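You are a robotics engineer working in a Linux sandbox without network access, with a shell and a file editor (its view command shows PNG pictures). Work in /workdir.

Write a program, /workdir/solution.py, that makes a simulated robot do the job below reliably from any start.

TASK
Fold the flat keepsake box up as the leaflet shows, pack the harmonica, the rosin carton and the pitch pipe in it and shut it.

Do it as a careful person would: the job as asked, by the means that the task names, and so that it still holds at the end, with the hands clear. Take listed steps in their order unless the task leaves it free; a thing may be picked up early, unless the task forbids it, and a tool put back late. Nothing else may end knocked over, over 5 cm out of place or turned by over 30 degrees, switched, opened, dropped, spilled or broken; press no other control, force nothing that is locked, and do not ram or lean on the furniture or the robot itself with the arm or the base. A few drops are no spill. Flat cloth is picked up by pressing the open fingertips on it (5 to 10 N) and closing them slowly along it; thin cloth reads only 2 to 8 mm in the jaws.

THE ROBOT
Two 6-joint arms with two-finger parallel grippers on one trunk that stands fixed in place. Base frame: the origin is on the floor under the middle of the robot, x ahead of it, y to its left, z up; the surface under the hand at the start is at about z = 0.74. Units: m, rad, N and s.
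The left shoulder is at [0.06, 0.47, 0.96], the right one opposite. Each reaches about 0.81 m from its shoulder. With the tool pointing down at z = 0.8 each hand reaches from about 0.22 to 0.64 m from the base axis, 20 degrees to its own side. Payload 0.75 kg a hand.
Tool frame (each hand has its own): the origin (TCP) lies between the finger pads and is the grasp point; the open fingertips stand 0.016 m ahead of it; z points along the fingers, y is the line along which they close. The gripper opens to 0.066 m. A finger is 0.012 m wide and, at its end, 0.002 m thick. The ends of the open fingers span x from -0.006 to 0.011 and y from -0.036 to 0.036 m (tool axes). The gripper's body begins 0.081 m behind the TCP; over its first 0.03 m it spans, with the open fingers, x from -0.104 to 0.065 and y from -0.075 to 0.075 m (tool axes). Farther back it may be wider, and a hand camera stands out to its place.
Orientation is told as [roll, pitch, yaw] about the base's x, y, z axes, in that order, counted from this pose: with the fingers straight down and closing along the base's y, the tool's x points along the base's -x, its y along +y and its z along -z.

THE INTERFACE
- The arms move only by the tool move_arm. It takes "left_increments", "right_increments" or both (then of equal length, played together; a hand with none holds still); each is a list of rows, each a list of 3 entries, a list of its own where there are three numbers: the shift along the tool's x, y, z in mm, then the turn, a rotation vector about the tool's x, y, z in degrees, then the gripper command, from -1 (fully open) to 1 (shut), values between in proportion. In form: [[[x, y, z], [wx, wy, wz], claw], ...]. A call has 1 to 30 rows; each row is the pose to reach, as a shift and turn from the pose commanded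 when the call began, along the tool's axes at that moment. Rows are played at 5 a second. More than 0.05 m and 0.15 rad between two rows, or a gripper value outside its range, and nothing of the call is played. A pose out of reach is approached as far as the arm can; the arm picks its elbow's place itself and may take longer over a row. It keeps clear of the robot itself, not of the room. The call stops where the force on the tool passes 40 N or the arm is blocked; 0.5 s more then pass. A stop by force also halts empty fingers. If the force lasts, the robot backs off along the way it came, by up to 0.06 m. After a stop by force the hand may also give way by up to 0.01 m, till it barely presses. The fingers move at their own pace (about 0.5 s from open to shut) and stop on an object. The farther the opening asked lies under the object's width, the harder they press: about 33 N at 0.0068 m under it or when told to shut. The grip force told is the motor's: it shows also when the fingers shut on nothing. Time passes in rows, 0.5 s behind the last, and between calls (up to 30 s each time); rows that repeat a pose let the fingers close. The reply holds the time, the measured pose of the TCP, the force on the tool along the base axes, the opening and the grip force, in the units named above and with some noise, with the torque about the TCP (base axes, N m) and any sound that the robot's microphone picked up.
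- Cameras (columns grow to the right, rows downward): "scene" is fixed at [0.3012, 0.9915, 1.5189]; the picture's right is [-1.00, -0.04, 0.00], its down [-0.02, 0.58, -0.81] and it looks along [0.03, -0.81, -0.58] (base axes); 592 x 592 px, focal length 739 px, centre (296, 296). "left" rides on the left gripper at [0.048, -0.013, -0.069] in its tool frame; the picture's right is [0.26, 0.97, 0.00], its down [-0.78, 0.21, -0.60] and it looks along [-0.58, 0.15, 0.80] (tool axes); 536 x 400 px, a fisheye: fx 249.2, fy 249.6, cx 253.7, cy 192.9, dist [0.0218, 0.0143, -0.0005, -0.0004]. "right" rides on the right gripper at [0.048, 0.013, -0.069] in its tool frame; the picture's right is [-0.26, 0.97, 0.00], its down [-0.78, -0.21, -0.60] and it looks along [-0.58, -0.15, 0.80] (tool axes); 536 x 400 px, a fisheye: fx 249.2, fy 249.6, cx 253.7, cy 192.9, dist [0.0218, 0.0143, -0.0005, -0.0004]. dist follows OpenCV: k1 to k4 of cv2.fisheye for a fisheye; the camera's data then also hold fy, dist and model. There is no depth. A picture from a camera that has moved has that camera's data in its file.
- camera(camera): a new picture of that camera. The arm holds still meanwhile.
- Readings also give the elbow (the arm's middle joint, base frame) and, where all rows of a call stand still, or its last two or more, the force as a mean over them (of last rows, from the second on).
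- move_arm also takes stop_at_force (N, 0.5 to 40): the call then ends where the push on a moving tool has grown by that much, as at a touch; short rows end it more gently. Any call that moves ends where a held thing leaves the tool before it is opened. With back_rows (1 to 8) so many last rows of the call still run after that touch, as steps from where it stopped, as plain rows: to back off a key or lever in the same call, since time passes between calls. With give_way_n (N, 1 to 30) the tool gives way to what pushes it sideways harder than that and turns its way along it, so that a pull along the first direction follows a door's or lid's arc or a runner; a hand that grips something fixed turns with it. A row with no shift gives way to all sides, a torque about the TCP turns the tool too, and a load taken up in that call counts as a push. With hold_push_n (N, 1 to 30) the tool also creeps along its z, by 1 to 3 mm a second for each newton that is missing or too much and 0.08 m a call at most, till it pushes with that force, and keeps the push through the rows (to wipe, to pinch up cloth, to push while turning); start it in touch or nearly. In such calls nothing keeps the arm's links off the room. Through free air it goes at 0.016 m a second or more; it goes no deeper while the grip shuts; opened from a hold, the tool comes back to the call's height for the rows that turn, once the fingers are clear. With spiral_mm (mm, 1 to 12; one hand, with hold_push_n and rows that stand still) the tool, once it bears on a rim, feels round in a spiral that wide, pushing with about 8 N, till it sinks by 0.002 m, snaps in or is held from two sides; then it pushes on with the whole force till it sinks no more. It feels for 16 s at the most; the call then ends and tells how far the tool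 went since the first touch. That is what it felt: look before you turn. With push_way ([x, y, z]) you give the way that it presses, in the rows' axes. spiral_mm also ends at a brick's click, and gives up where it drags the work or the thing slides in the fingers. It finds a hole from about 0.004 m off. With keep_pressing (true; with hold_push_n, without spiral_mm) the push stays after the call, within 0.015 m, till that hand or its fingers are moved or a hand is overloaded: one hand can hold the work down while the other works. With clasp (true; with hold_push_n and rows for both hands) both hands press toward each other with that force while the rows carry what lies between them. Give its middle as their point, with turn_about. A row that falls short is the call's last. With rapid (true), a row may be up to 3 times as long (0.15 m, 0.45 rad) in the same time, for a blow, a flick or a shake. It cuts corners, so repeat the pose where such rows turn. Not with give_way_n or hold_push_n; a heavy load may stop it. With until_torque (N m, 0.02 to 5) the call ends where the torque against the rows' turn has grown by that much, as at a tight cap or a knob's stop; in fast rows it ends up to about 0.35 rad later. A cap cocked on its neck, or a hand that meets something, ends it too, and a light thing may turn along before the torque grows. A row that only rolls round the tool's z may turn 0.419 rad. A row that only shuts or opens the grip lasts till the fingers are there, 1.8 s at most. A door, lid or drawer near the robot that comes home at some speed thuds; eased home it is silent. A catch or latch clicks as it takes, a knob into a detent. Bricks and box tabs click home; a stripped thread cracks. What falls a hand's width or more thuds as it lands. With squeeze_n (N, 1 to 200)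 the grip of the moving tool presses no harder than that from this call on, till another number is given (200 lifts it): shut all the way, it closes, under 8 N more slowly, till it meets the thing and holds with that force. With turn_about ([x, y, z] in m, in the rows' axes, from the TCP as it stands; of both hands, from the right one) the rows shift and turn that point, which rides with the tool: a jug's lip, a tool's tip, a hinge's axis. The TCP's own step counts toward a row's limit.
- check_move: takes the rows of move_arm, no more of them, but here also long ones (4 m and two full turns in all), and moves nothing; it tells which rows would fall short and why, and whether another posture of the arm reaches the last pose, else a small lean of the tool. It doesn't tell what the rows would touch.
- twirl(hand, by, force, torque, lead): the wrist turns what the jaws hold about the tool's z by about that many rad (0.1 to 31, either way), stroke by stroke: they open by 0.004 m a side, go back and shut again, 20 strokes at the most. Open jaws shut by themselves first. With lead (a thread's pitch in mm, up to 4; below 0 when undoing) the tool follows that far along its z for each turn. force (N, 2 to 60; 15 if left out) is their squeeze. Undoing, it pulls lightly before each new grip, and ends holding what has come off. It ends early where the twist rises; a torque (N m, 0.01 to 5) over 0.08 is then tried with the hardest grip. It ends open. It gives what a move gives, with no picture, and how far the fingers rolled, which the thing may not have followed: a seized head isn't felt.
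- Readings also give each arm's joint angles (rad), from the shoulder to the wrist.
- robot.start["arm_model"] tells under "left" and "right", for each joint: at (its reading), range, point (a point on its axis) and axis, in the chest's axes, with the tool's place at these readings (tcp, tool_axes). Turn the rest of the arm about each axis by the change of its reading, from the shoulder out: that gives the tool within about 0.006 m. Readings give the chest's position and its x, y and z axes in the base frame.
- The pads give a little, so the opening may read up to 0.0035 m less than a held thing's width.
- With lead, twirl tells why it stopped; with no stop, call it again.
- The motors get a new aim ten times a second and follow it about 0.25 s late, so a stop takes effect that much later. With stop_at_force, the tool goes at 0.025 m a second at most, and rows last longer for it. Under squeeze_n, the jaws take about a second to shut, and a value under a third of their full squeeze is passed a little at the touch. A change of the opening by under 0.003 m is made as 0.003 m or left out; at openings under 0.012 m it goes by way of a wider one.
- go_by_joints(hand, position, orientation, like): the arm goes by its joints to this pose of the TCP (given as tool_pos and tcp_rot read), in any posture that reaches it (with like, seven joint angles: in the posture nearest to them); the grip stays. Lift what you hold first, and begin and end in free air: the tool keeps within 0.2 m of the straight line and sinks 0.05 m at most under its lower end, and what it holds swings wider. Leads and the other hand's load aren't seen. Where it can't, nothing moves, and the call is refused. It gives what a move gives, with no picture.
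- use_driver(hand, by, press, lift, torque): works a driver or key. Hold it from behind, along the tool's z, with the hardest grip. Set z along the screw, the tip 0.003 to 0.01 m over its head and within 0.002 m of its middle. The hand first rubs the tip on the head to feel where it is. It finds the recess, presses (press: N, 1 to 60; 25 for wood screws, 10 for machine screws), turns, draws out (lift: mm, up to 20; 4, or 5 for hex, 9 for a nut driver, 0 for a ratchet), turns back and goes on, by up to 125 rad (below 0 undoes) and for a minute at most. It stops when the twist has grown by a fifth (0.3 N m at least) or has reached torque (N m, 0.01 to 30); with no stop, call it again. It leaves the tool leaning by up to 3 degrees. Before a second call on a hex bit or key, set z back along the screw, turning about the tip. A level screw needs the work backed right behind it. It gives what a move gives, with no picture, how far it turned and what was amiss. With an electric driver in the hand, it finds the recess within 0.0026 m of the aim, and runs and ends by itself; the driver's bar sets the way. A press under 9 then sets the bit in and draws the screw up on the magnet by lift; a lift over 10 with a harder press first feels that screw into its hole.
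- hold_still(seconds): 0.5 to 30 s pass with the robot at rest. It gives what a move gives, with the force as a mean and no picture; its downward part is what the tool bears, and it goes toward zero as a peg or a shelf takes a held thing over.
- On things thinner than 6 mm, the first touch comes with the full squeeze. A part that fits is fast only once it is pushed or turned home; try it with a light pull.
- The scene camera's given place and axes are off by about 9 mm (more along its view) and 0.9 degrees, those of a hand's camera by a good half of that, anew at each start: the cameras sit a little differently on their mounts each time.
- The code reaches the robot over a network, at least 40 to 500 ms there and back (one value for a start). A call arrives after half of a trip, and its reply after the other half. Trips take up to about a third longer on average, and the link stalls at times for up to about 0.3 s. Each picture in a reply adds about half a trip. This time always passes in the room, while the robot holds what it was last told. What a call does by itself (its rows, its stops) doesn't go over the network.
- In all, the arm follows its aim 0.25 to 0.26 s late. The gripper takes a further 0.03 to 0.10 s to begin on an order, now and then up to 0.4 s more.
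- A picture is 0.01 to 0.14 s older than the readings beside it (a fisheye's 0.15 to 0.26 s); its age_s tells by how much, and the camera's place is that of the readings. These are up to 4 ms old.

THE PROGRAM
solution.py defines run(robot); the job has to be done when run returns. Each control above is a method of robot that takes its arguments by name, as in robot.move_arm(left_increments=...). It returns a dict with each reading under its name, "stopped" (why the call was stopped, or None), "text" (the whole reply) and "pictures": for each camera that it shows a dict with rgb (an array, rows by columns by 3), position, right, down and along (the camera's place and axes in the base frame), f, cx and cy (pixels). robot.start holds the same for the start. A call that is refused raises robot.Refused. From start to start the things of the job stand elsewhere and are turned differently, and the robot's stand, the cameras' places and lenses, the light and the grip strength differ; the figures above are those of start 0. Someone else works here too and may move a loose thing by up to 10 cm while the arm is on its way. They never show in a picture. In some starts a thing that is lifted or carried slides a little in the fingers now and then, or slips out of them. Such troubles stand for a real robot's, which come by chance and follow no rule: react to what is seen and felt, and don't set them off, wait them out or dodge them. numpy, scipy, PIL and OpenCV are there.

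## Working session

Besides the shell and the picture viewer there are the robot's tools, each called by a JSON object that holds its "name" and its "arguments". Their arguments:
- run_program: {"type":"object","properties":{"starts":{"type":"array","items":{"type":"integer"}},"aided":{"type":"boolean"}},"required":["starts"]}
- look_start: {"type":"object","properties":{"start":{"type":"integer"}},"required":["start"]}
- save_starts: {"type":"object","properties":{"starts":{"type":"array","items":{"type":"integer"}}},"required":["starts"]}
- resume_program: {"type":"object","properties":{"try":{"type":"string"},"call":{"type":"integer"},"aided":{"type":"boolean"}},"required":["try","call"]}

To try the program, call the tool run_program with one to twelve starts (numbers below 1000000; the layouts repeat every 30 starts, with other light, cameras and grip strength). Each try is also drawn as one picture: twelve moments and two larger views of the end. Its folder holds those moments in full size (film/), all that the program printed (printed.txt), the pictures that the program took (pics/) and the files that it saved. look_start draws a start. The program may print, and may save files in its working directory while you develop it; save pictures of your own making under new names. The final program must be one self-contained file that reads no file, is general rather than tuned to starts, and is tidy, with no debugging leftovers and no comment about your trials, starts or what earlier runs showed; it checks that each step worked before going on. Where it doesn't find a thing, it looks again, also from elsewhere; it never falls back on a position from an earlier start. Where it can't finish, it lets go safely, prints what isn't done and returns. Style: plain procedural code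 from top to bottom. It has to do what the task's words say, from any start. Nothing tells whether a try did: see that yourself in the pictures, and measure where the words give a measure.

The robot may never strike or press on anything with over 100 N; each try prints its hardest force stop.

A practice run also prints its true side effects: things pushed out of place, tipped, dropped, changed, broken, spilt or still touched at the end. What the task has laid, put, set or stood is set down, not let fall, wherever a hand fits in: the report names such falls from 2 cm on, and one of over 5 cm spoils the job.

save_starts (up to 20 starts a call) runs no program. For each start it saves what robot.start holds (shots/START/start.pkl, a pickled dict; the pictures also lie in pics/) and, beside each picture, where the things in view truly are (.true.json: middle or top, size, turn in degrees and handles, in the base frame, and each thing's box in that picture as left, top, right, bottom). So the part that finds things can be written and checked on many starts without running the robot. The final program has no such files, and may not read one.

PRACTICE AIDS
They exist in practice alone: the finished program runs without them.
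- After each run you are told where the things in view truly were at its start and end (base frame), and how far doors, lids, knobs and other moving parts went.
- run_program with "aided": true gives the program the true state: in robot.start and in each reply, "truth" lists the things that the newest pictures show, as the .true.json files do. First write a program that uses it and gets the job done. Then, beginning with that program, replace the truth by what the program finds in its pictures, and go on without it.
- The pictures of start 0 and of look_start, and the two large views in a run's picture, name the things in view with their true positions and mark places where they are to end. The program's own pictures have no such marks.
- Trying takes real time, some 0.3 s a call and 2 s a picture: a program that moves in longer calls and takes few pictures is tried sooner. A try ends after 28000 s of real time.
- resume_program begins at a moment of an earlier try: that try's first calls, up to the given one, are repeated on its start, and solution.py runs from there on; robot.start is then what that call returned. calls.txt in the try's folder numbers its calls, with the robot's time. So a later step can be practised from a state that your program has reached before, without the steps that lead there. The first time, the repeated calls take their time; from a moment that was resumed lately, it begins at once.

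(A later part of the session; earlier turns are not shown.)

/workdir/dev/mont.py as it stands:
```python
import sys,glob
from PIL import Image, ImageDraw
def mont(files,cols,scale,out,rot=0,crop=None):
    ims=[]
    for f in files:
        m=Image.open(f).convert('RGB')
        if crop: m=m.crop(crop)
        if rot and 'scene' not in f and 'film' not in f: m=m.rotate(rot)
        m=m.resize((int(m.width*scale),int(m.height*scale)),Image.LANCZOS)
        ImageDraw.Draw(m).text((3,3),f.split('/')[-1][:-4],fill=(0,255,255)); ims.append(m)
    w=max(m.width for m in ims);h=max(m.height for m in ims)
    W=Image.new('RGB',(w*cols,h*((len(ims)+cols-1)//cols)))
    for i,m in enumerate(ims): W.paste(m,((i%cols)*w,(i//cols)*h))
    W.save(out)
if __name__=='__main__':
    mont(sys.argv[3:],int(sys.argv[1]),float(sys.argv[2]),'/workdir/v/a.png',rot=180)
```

```bash
cd /workdir; for i in 7 8 9 10 11 12 13; do echo "## e$i"; cat dev/e$i.py; done | cut -c1-330; for r in 041 043 048 049 057 060 062 063; do echo "#### $r"; ls runs/${r}_start19 | tr '\n' ' '; done
```

```text
## e7
def frame():
    b=truth()['flat keepsake box']; c=np.array(b['centre']); th=b['yaw']-180; c[2]=0.74
    return (lambda u,v,z: c+rot('z',th)@[u,v,z]),th
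def run(robot):
    init(robot,19)
    for s,N,sq,ln in ((1,20,10,20),(-1,20,20,0)):
        B,th=frame()
        inner=np.array([0.0085,s*0.033,0.016])
        def RR(t): return rot('z',th)@rot('y',s*t)@lean(-90,ln,90)
        go('right',B(s*0.080,-0.03,0.1),RR(4),g=-1,tip=inner,free=True)
        go('right',B(s*0.080,-0.03,0.015),tip=inner,free=True); settle('right',1); show('right')
        go('right',B(s*0.080,-0.03,0.003),tip=inner,step=0.004); press('right',N); show('right'); print(angles(snap('right')))
        F=np.array([0,0,-N*1.])
        a=S['right']; r=play({'right':[a['aim']+(1,F)]*4},squeeze_n=sq); show('right'); print(r['right_finger_force'],angles(r)); print(angles(snap('right')))
        w=S['last']['right_grip_width']; tp=np.array([0.0085,s*w/2,0.016]); P=tippos('right',tp); P[2]=0.743
        for t0,t1 in ((4,-14),(-14,-30),(-30,-44)):
            r=play({'right':[(P-RR(tt)@tp,RR(tt),1,F) for tt in np.arange(t0-2,t1-1,-2)]}); show('right',t1); print(r['right_finger_force'],angles(r))
            print(angles(snap('right')))
            if r['right_grip_width']<0.03: break
        a=S['right']; r=play({'right':[a['aim']+(a['g'],)]*2})
        r=play({'right':[a['aim']+(-1,)]*3}); print(angles(r)); print(angles(snap('right')))
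        go('right',tippos('right',inner)+[0,0,0.08],tip=inner); print(angles(snap('right')))
        go('right',B(0,-0.1,0.2),lean(0,0,90)); print(angles(snap('right')))
    dump()
## e8
def frame():
    b=truth()['flat keepsake box']; c=np.array(b['centre']); th=b['yaw']-180; c[2]=0.74
    return (lambda u,v,z: c+rot('z',th)@[u,v,z]),th
def run(robot):
    init(robot,19)
    s,N,sq,ln=-1,20,20,0
    B,th=frame()
    inner=np.array([0.0037,s*0.033,0.016])
    def RR(t): return rot('z',th)@rot('y',s*t)@lean(-90,ln,90)
    go('right',B(s*0.080,-0.03,0.1),RR(4),g=-1,tip=inner,free=True)
    go('right',B(s*0.080,-0.03,0.015),tip=inner,free=True); settle('right',1); show('right')
    go('right',B(s*0.080,-0.03,0.003),tip=inner,step=0.004); press('right',N); show('right'); print(angles(snap('right')))
    F=np.array([0,0,-N*1.])
    a=S['right']; r=play({'right':[a['aim']+(1,F)]*4},squeeze_n=sq); show('right'); print(r['right_finger_force'],angles(r)); print(angles(snap('right')))
    w=S['last']['right_grip_width']; tp=np.array([0.0037,s*w/2,0.016]); P=tippos('right',tp); P[2]=0.743
    r=play({'right':[(P-RR(tt)@tp,RR(tt),1,F) for tt in np.arange(2,-51,-3)]}); show('right'); print(r['right_finger_force'],angles(r))
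    print(angles(snap('right')))
    a=S['right']; r=play({'right':[a['aim']+(a['g'],)]*2})
    r=play({'right':[a['aim']+(-1,)]*3}); print(angles(r))
    go('right',tippos('right',inner)+[0,0,0.08],tip=inner); print(angles(snap('right')))
    B,th=frame()
    outer=np.array([0.0037,0.033,0.016]); R=rot('z',th)@rot('y',3)@lean(-90,15,90)
    go('right',B(-0.150,-0.05,0.08),R,tip=outer)
    go('left',B(-0.02,0.125,0.03),lean(100,30,-90),g=1,free=True); settle('left',1)
    go('left',B(-0.02,0.125,0.004),step=0.008); press('left',16); show('left'); print(angles(snap('right')))
    B,th=frame()
    go('right',B(-0.150,-0.05,0.008),R,tip=outer); show('right')
    def pt(a):
        a=np.radians(a)
        if a<np.pi/2: return B(-0.0915-0.0515*np.cos(a)-0.0015*np.sin(a),-0.05,max(0.008,0.0515*np.sin(a)-0.012))
        return B(-0.0915-0.04*np.cos(a)-0.0015*np.sin(a),-0.05,0.003+0.04*np.sin(a)-0.0015*np.cos(a))
    a0=20
    for a1,back in ((60,20),(90,25),(120,35),(150,45),(175,50)):
        r=play({'right':path('right',[(pt(a),R) for a in range(a0,a1+1,5)],tip=outer)}); print('to',a1,angles(r)); print(angles(snap('right')))
        r=play({'right':path('right',[(pt(a)+[-0.005,0,0],R) for a in range(a1,back-1,-5)],tip=outer)}); print('back',angles(r)); a0=back
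    for i in range(3): print(angles(robot.hold_still(seconds=10)))
    dump()
## e9
def run(robot):
    init(robot,19); h='right'; s=1
    B,th=frame(); n=rot('z',th)@[-1,0,0]
    RR=lambda t: rot(np.cross(n,EZ),t)@down(s*n)
    go(h,B(-0.117,-0.03,0.06),RR(-3),g=-1,free=True)
    for k,T in enumerate((52,52,20,35,50,58)):
        B,th=frame(); n=rot('z',th)@[-1,0,0]
        mid=[-0.117,-0.117,-0.112,-0.10,-0.095,-0.0915][k]
        go(h,B(mid,-0.03,0.015),RR(-3),free=True); settle(h,1); show(h)
        go(h,B(mid,-0.03,0.0015),step=0.004); press(h,18 if k==0 else 10)
        F=-EZ*(18 if k==0 else 10)
        r=stay(h,1,5,F,squeeze_n=20); show(h); print(r[h+'_finger_force'],angles(r)); snap(h)
        tp=np.array([0.0037,-s*width(h)/2,0.016]); P=tippos(h,tp); P[2]=0.743; F=-EZ*12; print('P',(P-B(0,0,0))*1000)
        r=play({h:[(P-RR(tt)@tp,RR(tt),1,F) for tt in np.linspace(0,T,18)]}); show(h,T); print(r[h+'_finger_force'],angles(r)); snap(h)
        stay(h,1,2); r=stay(h,-1); print('open',angles(r))
        go(h,tippos(h)+[0,0,0.06]); go(h,B(-0.117,-0.03,0.07),RR(-3)); print(angles(snap(h)))
    for i in range(2): print(angles(robot.hold_still(seconds=20)))
    dump()
## e10
def run(robot):
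    init(robot,19); h='right'; s=1
    B,th=frame(); n=rot('z',th)@[-1,0,0]
    RR=lambda t: rot(np.cross(n,EZ),t)@down(s*n)
    go(h,B(-0.117,-0.03,0.06),RR(-3),g=-1,free=True)
    T=[(-3,22,10,2),(-5,22,10,2),(-3,22,20,2),(-5,22,20,2),(-5,22,33,2),(-4,28,12,2),(-4,16,8,2),(-4,22,6,2),(-4,22,14,1),(-4,22,14,5),(-7,22,14,2),(-1.5,22,14,2),(-4,12,14,2),(-4,16,20,2)]
    for k,(t0,N,sq,rate) in enumerate(T):
        B,th=frame(); n=rot('z',th)@[-1,0,0]
        out=np.array([0.0037,s*0.033,0.016])
        go(h,B(-0.147,-0.03,0.012),RR(t0),tip=out,free=True); settle(h,1)
        go(h,B(-0.147,-0.03,0.0),tip=out,step=0.004); press(h,N); F=-EZ*N; a0=truth()['right side']['now']
        z0=tippos(h,out)[2]-0.74; R=true_pose(h)[1]; tt0=np.degrees(np.arcsin(R[2,1]))
        r=stay(h,1,5,F,squeeze_n=sq); w0=width(h); f0=r[h+'_finger_force']; R=true_pose(h)[1]; tt1=np.degrees(np.arcsin(R[2,1])); z1=tippos(h,np.array([0.0037,w0/2,0.016]))[2]-0.74
        tp=np.array([0.0037,-s*w0/2,0.016]); P=S[h]['aim'][0]+S[h]['aim'][1]@tp; P[2]=0.743
        r=play({h:[(P-RR(tt)@tp,RR(tt),1,F) for tt in np.arange(t0+rate,7.1,rate)]})
        print((t0,N,sq,rate),'a0 %.1f z %.1f %.1f t %.1f %.1f w %.1f f %.1f ->'%(a0,z0*1000,z1*1000,tt0,tt1,w0*1000,f0),'w %.1f f %.1f a %.1f'%(width(h)*1000,r[h+'_finger_force'],truth()['right side']['now']),r[h+'_ft_force'],truth()['flat keepsake box']['centre'])
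        stay(h,1,1); go(h,tippos(h)+[0,0,0.003],g=-1,hold=2); go(h,tippos(h)+[0,0,0.02])
    dump()
## e11
def run(robot):
    init(robot,19); h='right'; s=1
    B,th=frame(); n=rot('z',th)@[-1,0,0]; ln=0
    RR=lambda t: rot(np.cross(n,EZ),t)@down(s*n)@rot('y',ln)
    go(h,B(-0.117,-0.03,0.06),RR(-3),g=-1,free=True)
    T=[(-1,20,12,0),(-0.5,20,12,0),(0,20,12,0),(-1.5,14,12,0),(-2,20,12,15),(-2,20,12,-15),(-2,20,12,-30),(-2,20,12,30)]
    for k,(t0,N,sq,ln) in enumerate(T):
        B,th=frame(); n=rot('z',th)@[-1,0,0]; rate=2
        tx=0.0037 if ln==0 else (0.0085 if RR(0)[2,0]<0 else -0.0012)
        out=np.array([tx,s*0.033,0.016])
        go(h,B(-0.146,-0.03,0.012),RR(t0),tip=out,free=True); settle(h,1)
        go(h,B(-0.146,-0.03,0.0),tip=out,step=0.004); press(h,N); F=-EZ*N; a0=truth()['right side']['now']
        z0=tippos(h,out)[2]-0.74; R=true_pose(h)[1]; tt0=np.degrees(np.arcsin(R[2,1]))
        r=stay(h,1,5,F,squeeze_n=sq); w0=width(h); f0=r[h+'_finger_force']; R=true_pose(h)[1]; tt1=np.degrees(np.arcsin(R[2,1])); z1=tippos(h,np.array([tx,w0/2,0.016]))[2]-0.74
        tp=np.array([tx,-s*w0/2,0.016]); P=S[h]['aim'][0]+S[h]['aim'][1]@tp; P[2]=0.743
        r=play({h:[(P-RR(tt)@tp,RR(tt),1,F) for tt in np.arange(t0+rate,7.1,rate)]})
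        print((t0,N,sq,ln),'a0 %.1f z %.1f %.1f t %.1f %.1f w %.1f f %.1f ->'%(a0,z0*1000,z1*1000,tt0,tt1,w0*1000,f0),'w %.1f f %.1f a %.1f'%(width(h)*1000,r[h+'_finger_force'],truth()['right side']['now']),r[h+'_ft_force'],truth()['flat keepsake box']['centre'])
        stay(h,1,1); go(h,tippos(h)+[0,0,0.003],g=-1,hold=2); go(h,tippos(h)+[0,0,0.02])
    ln=0
    for k,T in enumerate((50,50,20,35,48,56)):
        B,th=frame(); n=rot('z',th)@[-1,0,0]
        mid=[-0.113,-0.113,-0.110,-0.10,-0.095,-0.0915][k]
        go(h,B(mid,-0.06,0.015),RR(-2),free=True); settle(h,1)
        go(h,B(mid,-0.06,0.0015),step=0.004); N=20 if k==0 else 14; press(h,N); F=-EZ*N
        r=stay(h,1,5,F,squeeze_n=12); print('w',width(h),angles(r)); snap(h)
        tp=np.array([0.0037,-s*width(h)/2,0.016]); P=S[h]['aim'][0]+S[h]['aim'][1]@tp; P[2]=0.743
        try: r=play({h:[(P-RR(tt)@tp,RR(tt),1,F) for tt in np.linspace(0,T,18)]})
        except Exception as e: print(e)
        print(T,'w',width(h),r[h+'_ft_force'],angles(r)); snap(h)
        stay(h,1,1); go(h,tippos(h)+[0,0,0.003],g=-1,hold=2)
        go(h,tippos(h)+S[h]['aim'][1]@[0,0,-0.06]); go(h,B(-0.117,-0.06,0.07),RR(-2)); print('rest',angles(snap(h)))
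    for i in range(2): print(angles(robot.hold_still(seconds=20)))
    dump()
## e12
def run(robot):
    init(robot,19); h='right'; s=1
    B,th=frame(); n=rot('z',th)@[-1,0,0]
    pump(h,B(-0.0915,-0.07,0),n,1,0.0515,[15,30,42,52],'right side')
    for i in range(2): print(angles(robot.hold_still(seconds=20)))
    dump()
## e13
def run(robot):
    init(Count(robot),19); h='right'
    drag(h,(0.40,-0.215),0)
    pump(h,(0.0915,-0.02),(1,0),-1,0.0515,160,'left side'); ck('far')
    pump(h,(-0.0915,-0.02),(-1,0),1,0.0515,160,'right side'); ck('sides')
    dump()
    pin('left',0,0.195,lean(100,40,0)); show('left')
    ear(h,1,-1); ear(h,-1,-1); ck('backears'); dump()
    ear(h,-1,1); ear(h,1,1); ck('ears'); dump()
#### 041
calls.txt ck_ears.pkl film film.png log.pkl pics printed.txt solution.py #### 043
calls.txt ck_inner.pkl ck_pinned.pkl film film.png pics printed.txt solution.py #### 048
calls.txt ck_pressed.pkl ck_rolled.pkl film film.png pics printed.txt solution.py #### 049
calls.txt ck_clicked.pkl ck_pressed.pkl film film.png pics printed.txt solution.py #### 057
calls.txt ck_crimped.pkl ck_down.pkl ck_flap.pkl ck_half.pkl ck_left.pkl ck_raised.pkl ck_wing1.pkl ck_wing2.pkl film film.png log.pkl pics printed.txt solution.py #### 060
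calls.txt ck_placed.pkl film film.png pics printed.txt solution.py #### 062
calls.txt ck_down.pkl ck_entered.pkl ck_packed.pkl ck_standing.pkl ck_up.pkl film film.png log.pkl pics printed.txt solution.py #### 063
calls.txt film film.png log.pkl pics printed.txt solution.py 
```

```bash
cd /workdir; cut -c1-420 runs/041_start19/printed.txt | head -60; python3 - <<'E'
import pickle,numpy as np
d=pickle.load(open('shots/0/start.pkl','rb'))
print(d.keys()); print({k:(v if k!='rgb' else v.shape) for k,v in d['pictures']['right'].items()}); print(d['text'][:1500]); print(d['arm_model']['left'])
E
```

```text
 l err [0.2 0.7 0.7] [ 0.2 -0.5 -0.6] F [-0.8, -1.8, 16.1] w 0.0
left back ear -11 s-1 w1.8 [43/43 side91 w1.8 e[ 0.1 -0.2 -0.4]] [98/98 side90 w1.8 e[0.4 0.6 0.3]] [152/152 side90 w1.8 e[-0.2  1.8  0.4]] lbe=79 lfe=-11 ls=85 rbe=-9 rfe=-9 | [0.378, -0.253, 0.742] -180.0 0
right back ear -9 s1 w1.8 [45/45 side92 w1.8 e[1.2 0.6 1.7]] [93/95 side92 w2.2 e[-0.3 -4.9  1.4]] [151/151 side93 w2.0 e[ 1.6 -4.   1.4]] lbe=79 lfe=-11 rbe=79 rfe=-9 rs=84 | [0.378, -0.253, 0.742] -180.0 0
right front ear -9 s1 w1.8 [44/44 side90 w1.8 e[-1.7 -0.5  0. ]] [98/98 side90 w1.8 e[-1.8  0.1  0.1]] [150/151 side90 w1.8 e[-0.2 -0.1 -0.1]] lbe=79 lfe=-11 ls=85 rbe=79 rfe=79 rs=85 | [0.378, -0.253, 0.742] -180.0 0
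left front ear -11 s-1 w2.0 [43/43 side91 w1.8 e[-2.2  1.9 -0.7]] [97/98 side92 w1.8 e[-1.6  1.5 -0.7]] [151/152 side92 w1.8 e[-1.9  2.2  0.9]] lbe=79 lfe=79 ls=84 rbe=79 rfe=79 rs=85 | [0.378, -0.253, 0.742] -180.0 0
CHECKPOINT ears 337
dict_keys(['stopped', 'text', 'clock', 'left_tool_pos', 'left_tcp_rot', 'left_ft_force', 'left_wrist_torque', 'left_grip_width', 'left_finger_force', 'left_joint angles', 'left_elbow', 'right_tool_pos', 'right_tcp_rot', 'right_ft_force', 'right_wrist_torque', 'right_grip_width', 'right_finger_force', 'right_joint angles', 'right_elbow', 'chest position', 'chest axes', 'pictures', 'arm_model'])
{'position': array([ 0.2852, -0.1048,  1.1101]), 'right': array([ 0.2523,  0.9675, -0.0168]), 'down': array([ 0.7844, -0.1944,  0.5891]), 'along': array([ 0.5666, -0.1619, -0.808 ]), 'f': 249.2, 'cx': 253.7, 'cy': 192.9, 'fy': 249.6, 'dist': array([ 0.0218,  0.0143, -0.0005, -0.0004]), 'model': 'fisheye', 'age_s': 0.181, 'rgb': (400, 536, 3)}
clock: 0.0
left_tool_pos: [0.3193, 0.1513, 1.0421]
left_tcp_rot: [0.012, 0.008, -0.004]
left_ft_force: [0.3, -0.7, 1.0]
left_wrist_torque: [-0.07, -0.01, 0.01]
left_grip_width: 0.066
left_finger_force: 0.0
left_joint angles: [0.888, 0.185, 0.0, 1.393, 0.0, 1.58, 0.883]
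left_elbow: [0.1321, 0.3821, 1.244]
right_tool_pos: [0.3319, -0.1186, 1.0399]
right_tcp_rot: [-0.012, 0.011, 0.005]
right_ft_force: [-0.6, 1.3, -0.3]
right_wrist_torque: [-0.01, -0.03, -0.02]
right_grip_width: 0.066
right_finger_force: 0.1
right_joint angles: [0.913, 0.309, 0.0, 1.222, 0.002, 1.628, 0.908]
right_elbow: [0.151, -0.3531, 1.228]
chest position: [0.0001, 0.0, 0.9598]
chest axes: [[1.0, 0.0, 0.0], [0.0, 1.0, 0.0], [0.0, 0.0, 1.0]]
{'at': [0.88802, 0.1857, 0.0, 1.39207, -0.00052, 1.57917, 0.88401], 'range': [[-3.05433, 3.05433], [-1.81514, 1.22173], [0.0, 0.0], [0.03491, 3.10669], [-3.05433, 3.05433], [-1.8326, 2.19911], [-3.05433, 3.05433]], 'point': [[0.06, 0.47, -0.048], [0.06, 0.47, 0.0], [0.06, 0.47, 0.0], [0.1319, 0.3816, 0.2838], [0.2581, 0.2265, 0.2825], [0.3212, 0.1489, 0.2818], [0.3202, 0.1502, 0.177]], 'axis': [[0.0, 0.0, -1.0], [0.7758, 0.631, 0.0], [0.0, 0.0, 0.0], [0.7758, 0.631, 0.0], [-0.631, 0.7758, 0.0069], [0.7758, 0.631, 0.0006], [0.0091, -0.0122, 0.9999]], 'slides': [False, False, False, False, False, False, False], 'tcp': [0.3194, 0.1513, 0.0821], 'tool_axes': [[-1.0, 0.0032, 0.0084], [0.0033, 0.9999, 0.0121], [-0.0084, 0.0122, -0.9999]]}
```

```bash
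cd /workdir; for r in 036 039 040 041 042 043 048 049 052 054 057 060 062; do echo "#### $r"; sed -n '/^def run(robot)/,$p' runs/${r}_start19/solution.py | cut -c1-400; done; cut -c1-700 runs/040_start19/printed.txt | head -24
```

```text
#### 036
def run(robot):
    resume(robot,'035_start19','far'); h='right'
    shift(h,(0.405,-0.24),0)
    pump(h,(-0.0915,-0.02),(-1,0),1,0.0515,86,'right side'); ck('sides')
    dump()
#### 039
def run(robot):
    resume(robot,'037_start19','near'); h='right'
    pump(h,(-0.0915,-0.02),(-1,0),1,0.0515,86,'right side'); ck('sides')
    dump()
#### 040
def run(robot):
    resume(robot,'039_start19','sides'); h='right'
    shift(h,(0.375,-0.26),0); ck('shifted')
    pin('left',0,0.19,lean(100,40,0)); show('left')
    for su,sv in ((1,-1),(-1,-1),(-1,1),(1,1)):
        go(h,frame()[0](0,0,0.1)); snap(h); ear(h,su,sv)
    snap(h); snap('scene'); ck('ears'); dump()
#### 041
def run(robot):
    resume(robot,'040_start19','shifted'); h='right'
    pin('left',0,0.19,lean(100,40,0)); show('left')
    for su,sv in ((1,-1),(-1,-1),(-1,1),(1,1)):
        go(h,frame()[0](0,0,0.1)); snap(h); ear(h,su,sv)
    snap(h); snap('scene'); ck('ears'); dump()
#### 042
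def run(robot):
    resume(robot,'041_start19','ears'); h='right'
    liftoff('left'); go('left',[0.35,0.15,0.95])
    pump(h,(0,0.151),(0,1),1,0.0526,50,'inner',amax=125,tmax=47); ck('inner')
    snap('scene'); dump()
#### 043
def run(robot):
    resume(robot,'041_start19','ears'); h='right'
    liftoff('left'); go('left',[0.35,0.15,0.95])
    pump(h,(0,0.151),(0,1),1,0.0526,20,'inner',amax=62,tmax=47)
    shift(h,(0.31,-0.15),0); ck('inner')
    B,th=frame(); pin(h,0,-0.03,rot('x',30)@down(np.array([-1.,0,0])),22); ck('pinned')
    snap('scene'); roll('left'); ck('rolled'); h='left'
    stay(h,claw(0.035),3); go(h,tippos(h)+[0,0,0.06]); print(angles(snap(h)))
    snap('scene'); dump()
#### 048
def run(robot):
    resume(robot,'043_start19','pinned')
    snap('scene'); roll('left'); ck('rolled'); h='right'
    def st(tag):
        print(tag,' '.join('%.1f'%ang(k) for k in('front wall','wall top','inner wall','left side')),'tip',(tippos(h)-[0.315,-0.16+0.0967,0.7415])*1000,'w%.1f f%.0f'%(width('left')*1000,ff('left')),S['last'][h+'_ft_force'])
    B,th=frame(); st('r')
    go(h,tippos(h)+[0,0,0.008],step=0.003); go(h,B(0,-0.08,0.12))
    R=rot('x',50)@down(np.array([0,1.,0])); P=B(0.05,0.0967+0.008,0.056)
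    travel(h,P+[0,-0.12,0.03],R,1); go(h,P+[0,0,0.012],free=True); settle(h,1); snap('scene'); st('above')
    go(h,P,step=0.004); st('on'); stay('left',1,3,(0,0,-9),squeeze_n=15); st('loose')
    for N in (8,14,20,26,32,38):
        play({h:[(P-R@TIP,R,1,-EZ*N)]*3}); st('N%d'%N)
    snap('scene'); snap('left'); ck('pressed')
    stay('left',claw(0.05),3); st('open'); go(h,tippos(h)+[0,0,0.008],step=0.003); st('up'); go(h,tippos(h)+[0,-0.06,0.02]); st('off'); go('left',tippos('left')+[0,0,0.06]); snap('left'); st('end')
#### 049
def run(robot):
    resume(robot,'048_start19','rolled'); h='right'; snap('left')
    def st(tag):
        print(tag,' '.join('%.1f'%ang(k) for k in('front wall','wall top','inner wall','left side')),'tip',(tippos(h)-[0.315,-0.16+0.0967,0.7415])*1000,'w%.1f f%.0f'%(width('left')*1000,ff('left')),S['last'][h+'_ft_force'])
    B,th=frame()
    go(h,tippos(h)+[0,0,0.008],step=0.003); go(h,B(0,-0.08,0.12))
    R=rot('x',18)@rot('y',22)@down(np.array([1.,0,0])); P=B(0.06,0.0967-0.004,0.056)
    travel(h,P+[0.03,-0.09,0.04],R,1); go(h,P+[0,0,0.012],free=True); settle(h,1); snap('scene'); st('above')
    go(h,P,step=0.004); st('on'); stay('left',claw(0.014),2,(0,0,-9)); stay('left',1,4,(0,0,-9),squeeze_n=7); st('loose')
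    for N in (8,14,20,26,32,38):
        play({h:[(P-R@TIP,R,1,-EZ*N)]*3}); st('N%d'%N)
    snap('scene'); snap('left'); ck('pressed')
    stay('left',claw(0.05),3); st('open'); go(h,tippos(h)+[0,0,0.008],step=0.003); st('up'); go(h,tippos(h)+[0.02,-0.06,0.02]); st('off'); go('left',tippos('left')+[0,0,0.06]); snap('left'); st('end'); ck('clicked')
#### 052
def run(robot):
    resume(robot,'050_start19','flap'); h='right'; t0=time.time(); snap('left'); snap('scene')
    shift(h,(0.385,-0.10),-20,v=-0.02); snap('scene')
    pump(h,(0.087,-0.235),(1,0),-1,0.0425,92,'left lid wing',amax=168,tmax=44); ck('wing2')
    shift(h,(0.31,-0.08),0,v=-0.02); snap('scene'); ck('left')
    go(h,[0.34,-0.3,0.9]); clamp('left'); snap('scene'); lidlift(h); snap('scene'); ck('lifted')
    T=lidbehind(h); snap('scene'); lidpush(h,T,104,4); snap('scene'); lidpush(h,104,40,2); snap('scene'); unclamp('left'); ck('raised'); snap('left'); snap(h)
    dump()
#### 054
def run(robot):
    resume(robot,'052_start19','wing2'); h='right'
    shift(h,(0.36,-0.09),0,v=-0.02); snap('scene'); go(h,[0.36,-0.25,0.88])
    pin('left',0,0.092,rot('x',-45)@down(np.array([1.,0,0])),14,0.056); snap(h); crimp(h,1); snap(h); crimp(h,-1); snap(h); liftoff('left'); go('left',[0.33,0.12,0.92]); ck('crimped')
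    shift(h,(0.31,-0.08),0,v=-0.02); go(h,[0.38,-0.3,0.9]); snap(h); snap('scene'); ck('left')
    pin('left',-0.03,-0.02,rot('x',-25)@down(np.array([1.,0,0])),22); snap('left'); lidlift(h); snap('scene'); liftoff('left'); ck('raised'); snap('left'); snap(h)
    dump()
#### 057
def run(robot):
    resume(robot,'049_start19','clicked'); h='right'; t0=time.time(); T=lambda s: print('TIME',s,int(time.time()-t0),S['robot'].n,S['last']['clock'])
    go('left',[0.33,0.15,0.95]); snap(h)
    shift(h,(0.36,-0.09),0,v=-0.02); snap('scene'); go(h,[0.36,-0.25,0.88])
    pin('left',0,0.092,rot('x',-45)@down(np.array([1.,0,0])),14,0.056); snap(h); crimp(h,1); snap(h); crimp(h,-1); snap(h); liftoff('left'); go('left',[0.33,0.15,0.92]); ck('crimped'); T('crimp')
    shift(h,(0.385,-0.10),0,v=-0.02); snap('scene')
    pump(h,(0,-0.330),(0,-1),-1,0.042,96,'lid flap',amax=168); ck('flap'); snap('scene'); T('flap')
    pump(h,(-0.087,-0.235),(-1,0),1,0.0425,58,'right lid wing',amax=110); ck('wing1'); T('wing1')
    shift(h,(0.385,-0.10),-20,v=-0.02); snap('scene')
    pump(h,(0.087,-0.235),(1,0),-1,0.0425,58,'left lid wing',amax=110,tmax=44); ck('wing2'); T('wing2')
    shift(h,(0.31,-0.08),0,v=-0.02); go(h,[0.38,-0.3,0.9]); snap(h); snap('scene'); ck('left')
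    pin('left',-0.03,-0.02,rot('x',-25)@down(np.array([1.,0,0])),22); snap('left'); lidlift(h); snap('scene'); liftoff('left'); snap('left'); snap(h); snap('scene'); ck('raised'); T('raised')
    stop('left'); snap('left'); shut(h); snap('scene'); snap('left'); ck('down')
    for N in (5,10,15): press(h,N,2); print(N,lidst())
    snap('left'); liftoff(h); snap(h); print('off',lidst()); S['robot'].hold_still(seconds=5); snap(h); snap('scene'); print('off',lidst()); T('end')
    dump()
#### 060
def run(robot):
    resume(robot,'057_start19','raised'); h='right'; t0=time.time(); T=lambda s: print('TIME',s,int(time.time()-t0),S['robot'].n,S['last']['clock'])
    go('left',[0.33,0.2,0.92]); travel(h,[0.40,-0.15,0.93],down(np.array([-1.,0,0])),clear=0.95)
    shift(h,(0.35,-0.04),15,v=-0.045); snap('scene'); ck('placed')
    stop('left'); snap('left'); shut3(); snap('scene'); snap('left')
    liftoff(h); snap(h); print('off',lidst()); S['robot'].hold_still(seconds=10); snap(h); snap('scene'); print('off',lidst()); T('end')
    dump()
#### 062
def run(robot):
    resume(robot,'060_start19','placed'); h='right'; t0=time.time(); T=lambda s: print('TIME',s,int(time.time()-t0),S['robot'].n,S['last']['clock'])
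    go(h,[0.40,-0.13,0.93])
    rimpin(); snap('left'); pushup(21); pose=shutposes()[0]; play({h:path(h,[pose(T) for T in np.arange(120,24,-4)])}); snap('scene'); print('rest',lidst()); liftoff('left'); snap('left'); ck('standing'); T('standing')
    pack('harmonica',0.036,0,0.027,20); pack('rosin carton',-0.025,-0.04,0.034,8); pack('pitch pipe',-0.022,0.032,0.054,15); ck('packed'); T('packed')
    rimpin(); snap('left')
    for Ts in np.array_split(np.arange(28,121.1,3),3): play({h:path(h,[pose(T) for T in Ts])},True); print('push %.0f'%Ts[-1],lidst())
    shut4(); snap('scene'); snap('left')
    liftoff(h); snap(h); print('off',lidst()); S['robot'].hold_still(seconds=10); snap(h); snap('scene'); print('off',lidst()); T('end')
    dump()
shifted lbe=-11 lfe=-11 ls=85 rbe=-9 rfe=-9 rs=84 | [0.379, -0.254, 0.742] -180.0 0
CHECKPOINT shifted 279
 l err [-0.4  1.1  0.7] [ 0.6 -0.1 -0.5] F [-2.0, 2.2, 15.4] w 0.0
left back ear -11 [2~153 r33 z4] lbe=2 lfe=-11 ls=85 rbe=-9 rfe=-9 | [0.375, -0.252, 0.742] 180.0 0
right back ear -9 [1~159 r32 z-2] lbe=2 lfe=-11 rbe=2 rfe=-9 rs=84 | [0.379, -0.252, 0.742] -179.0 0
right front ear -9 [2~157 r32 z-1] lbe=2 lfe=-11 ls=84 rfe=2 rs=84 | [0.38, -0.252, 0.742] -179.0 0
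left front ear -11 [2~169 r38 z1] lbe=1 lfe=-2 ls=85 rfe=2 rs=84 | [0.378, -0.252, 0.742] -180.0 0
CHECKPOINT ears 321
```

View /workdir/start0/pics/000_scene.png

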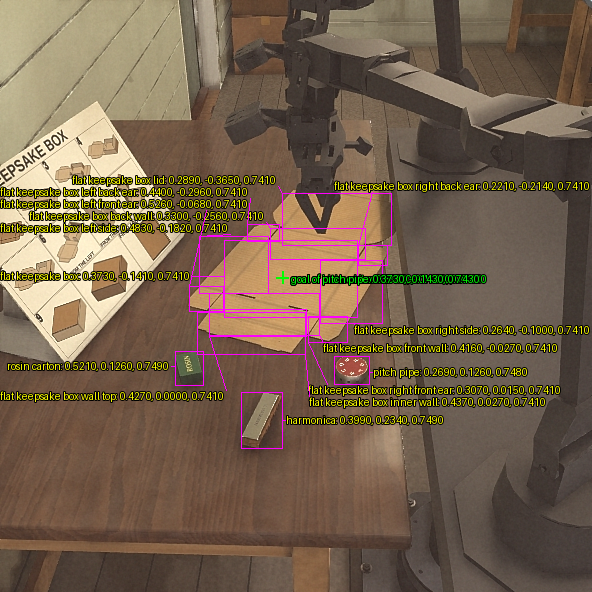

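```bash
cd /workdir; sed -n '/^def run(robot)/,$p' runs/006_start19/solution.py | cut -c1-300; cat runs/006_start19/printed.txt | cut -c1-200 | head -20; ls runs/006_start19/pics | grep png | tr '\n' ' '; python3 dev/mont.py 5 0.55 $(ls runs/006_start19/pics/*right.png | head -15)
```

```text
def run(robot):
    init(robot)
    b=truth()['flat keepsake box']; c=np.array(b['centre']); th=b['yaw']-180; c[2]=0.74
    B=lambda u,v,z: c+rot('z',th)@[u,v,z]
    rng=np.random.default_rng(1); rec=[]
    S['log'].append(robot.start)
    for h,sg in (('right',-1),('left',1)):
        if h=='right': go('left',[0.3,0.35,1.0],R0)
        else: go('right',[0.3,-0.35,1.0],R0)
        go(h,B(0.0,sg*0.03,0.05),lean(sg*90,15 if h=='right' else 25,-sg*90),hold=1)
        for g in (-1,-0.5,0,0.5,1,-1):
            go(h,S['cmd'][h][0],g=g,hold=3); snap(h)
        for i in range(22):
            u,v,z=rng.uniform(-0.1,0.08),rng.uniform(0.0,0.2),rng.uniform(0.09,0.2)
            if h=='right': v+=rng.uniform(-0.03,0.1)
            az,tl,yw=rng.uniform(60,170),rng.uniform(0,35),rng.uniform(-150,30)
            if v<0.08: tl=max(tl,18); az=110+0.3*(az-110)
            go(h,B(u,sg*v+0.03*(h=='left'),z),lean(sg*az,tl,sg*yw),hold=1); r=snap(h); r['cmd']=S['cmd'][h]
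            for k in range(3):
                go(h,S['cmd'][h][0]+rng.normal(0,0.012,3),Rot.from_rotvec(rng.normal(0,0.04,3)).as_matrix()@S['cmd'][h][1],hold=1); rec.append((h,S['cmd'][h],S['last']))
    dump(); pickle.dump(rec,open('rec.pkl','wb'))
000_left.png 000_right.png 000_scene.png 005_right.png 007_right.png 010_right.png 012_right.png 014_right.png 017_right.png 019_right.png 026_right.png 032_right.png 038_right.png 044_right.png 050_right.png 056_right.png 062_right.png 068_right.png 074_right.png 080_right.png 086_right.png 092_right.png 098_right.png 104_right.png 110_right.png 116_right.png 122_right.png 128_right.png 133_right.png 139_right.png 145_right.png 153_left.png 155_left.png 157_left.png 159_left.png 162_left.png 164_left.png 166_left.png 172_left.png 177_left.png 183_left.png 188_left.png 194_left.png 199_left.png 205_left.png 210_left.png 216_left.png 221_left.png 227_left.png 232_left.png 238_left.png 243_left.png 249_left.png 254_left.png 259_left.png 265_left.png 270_left.png 276_left.png 281_left.png 
```

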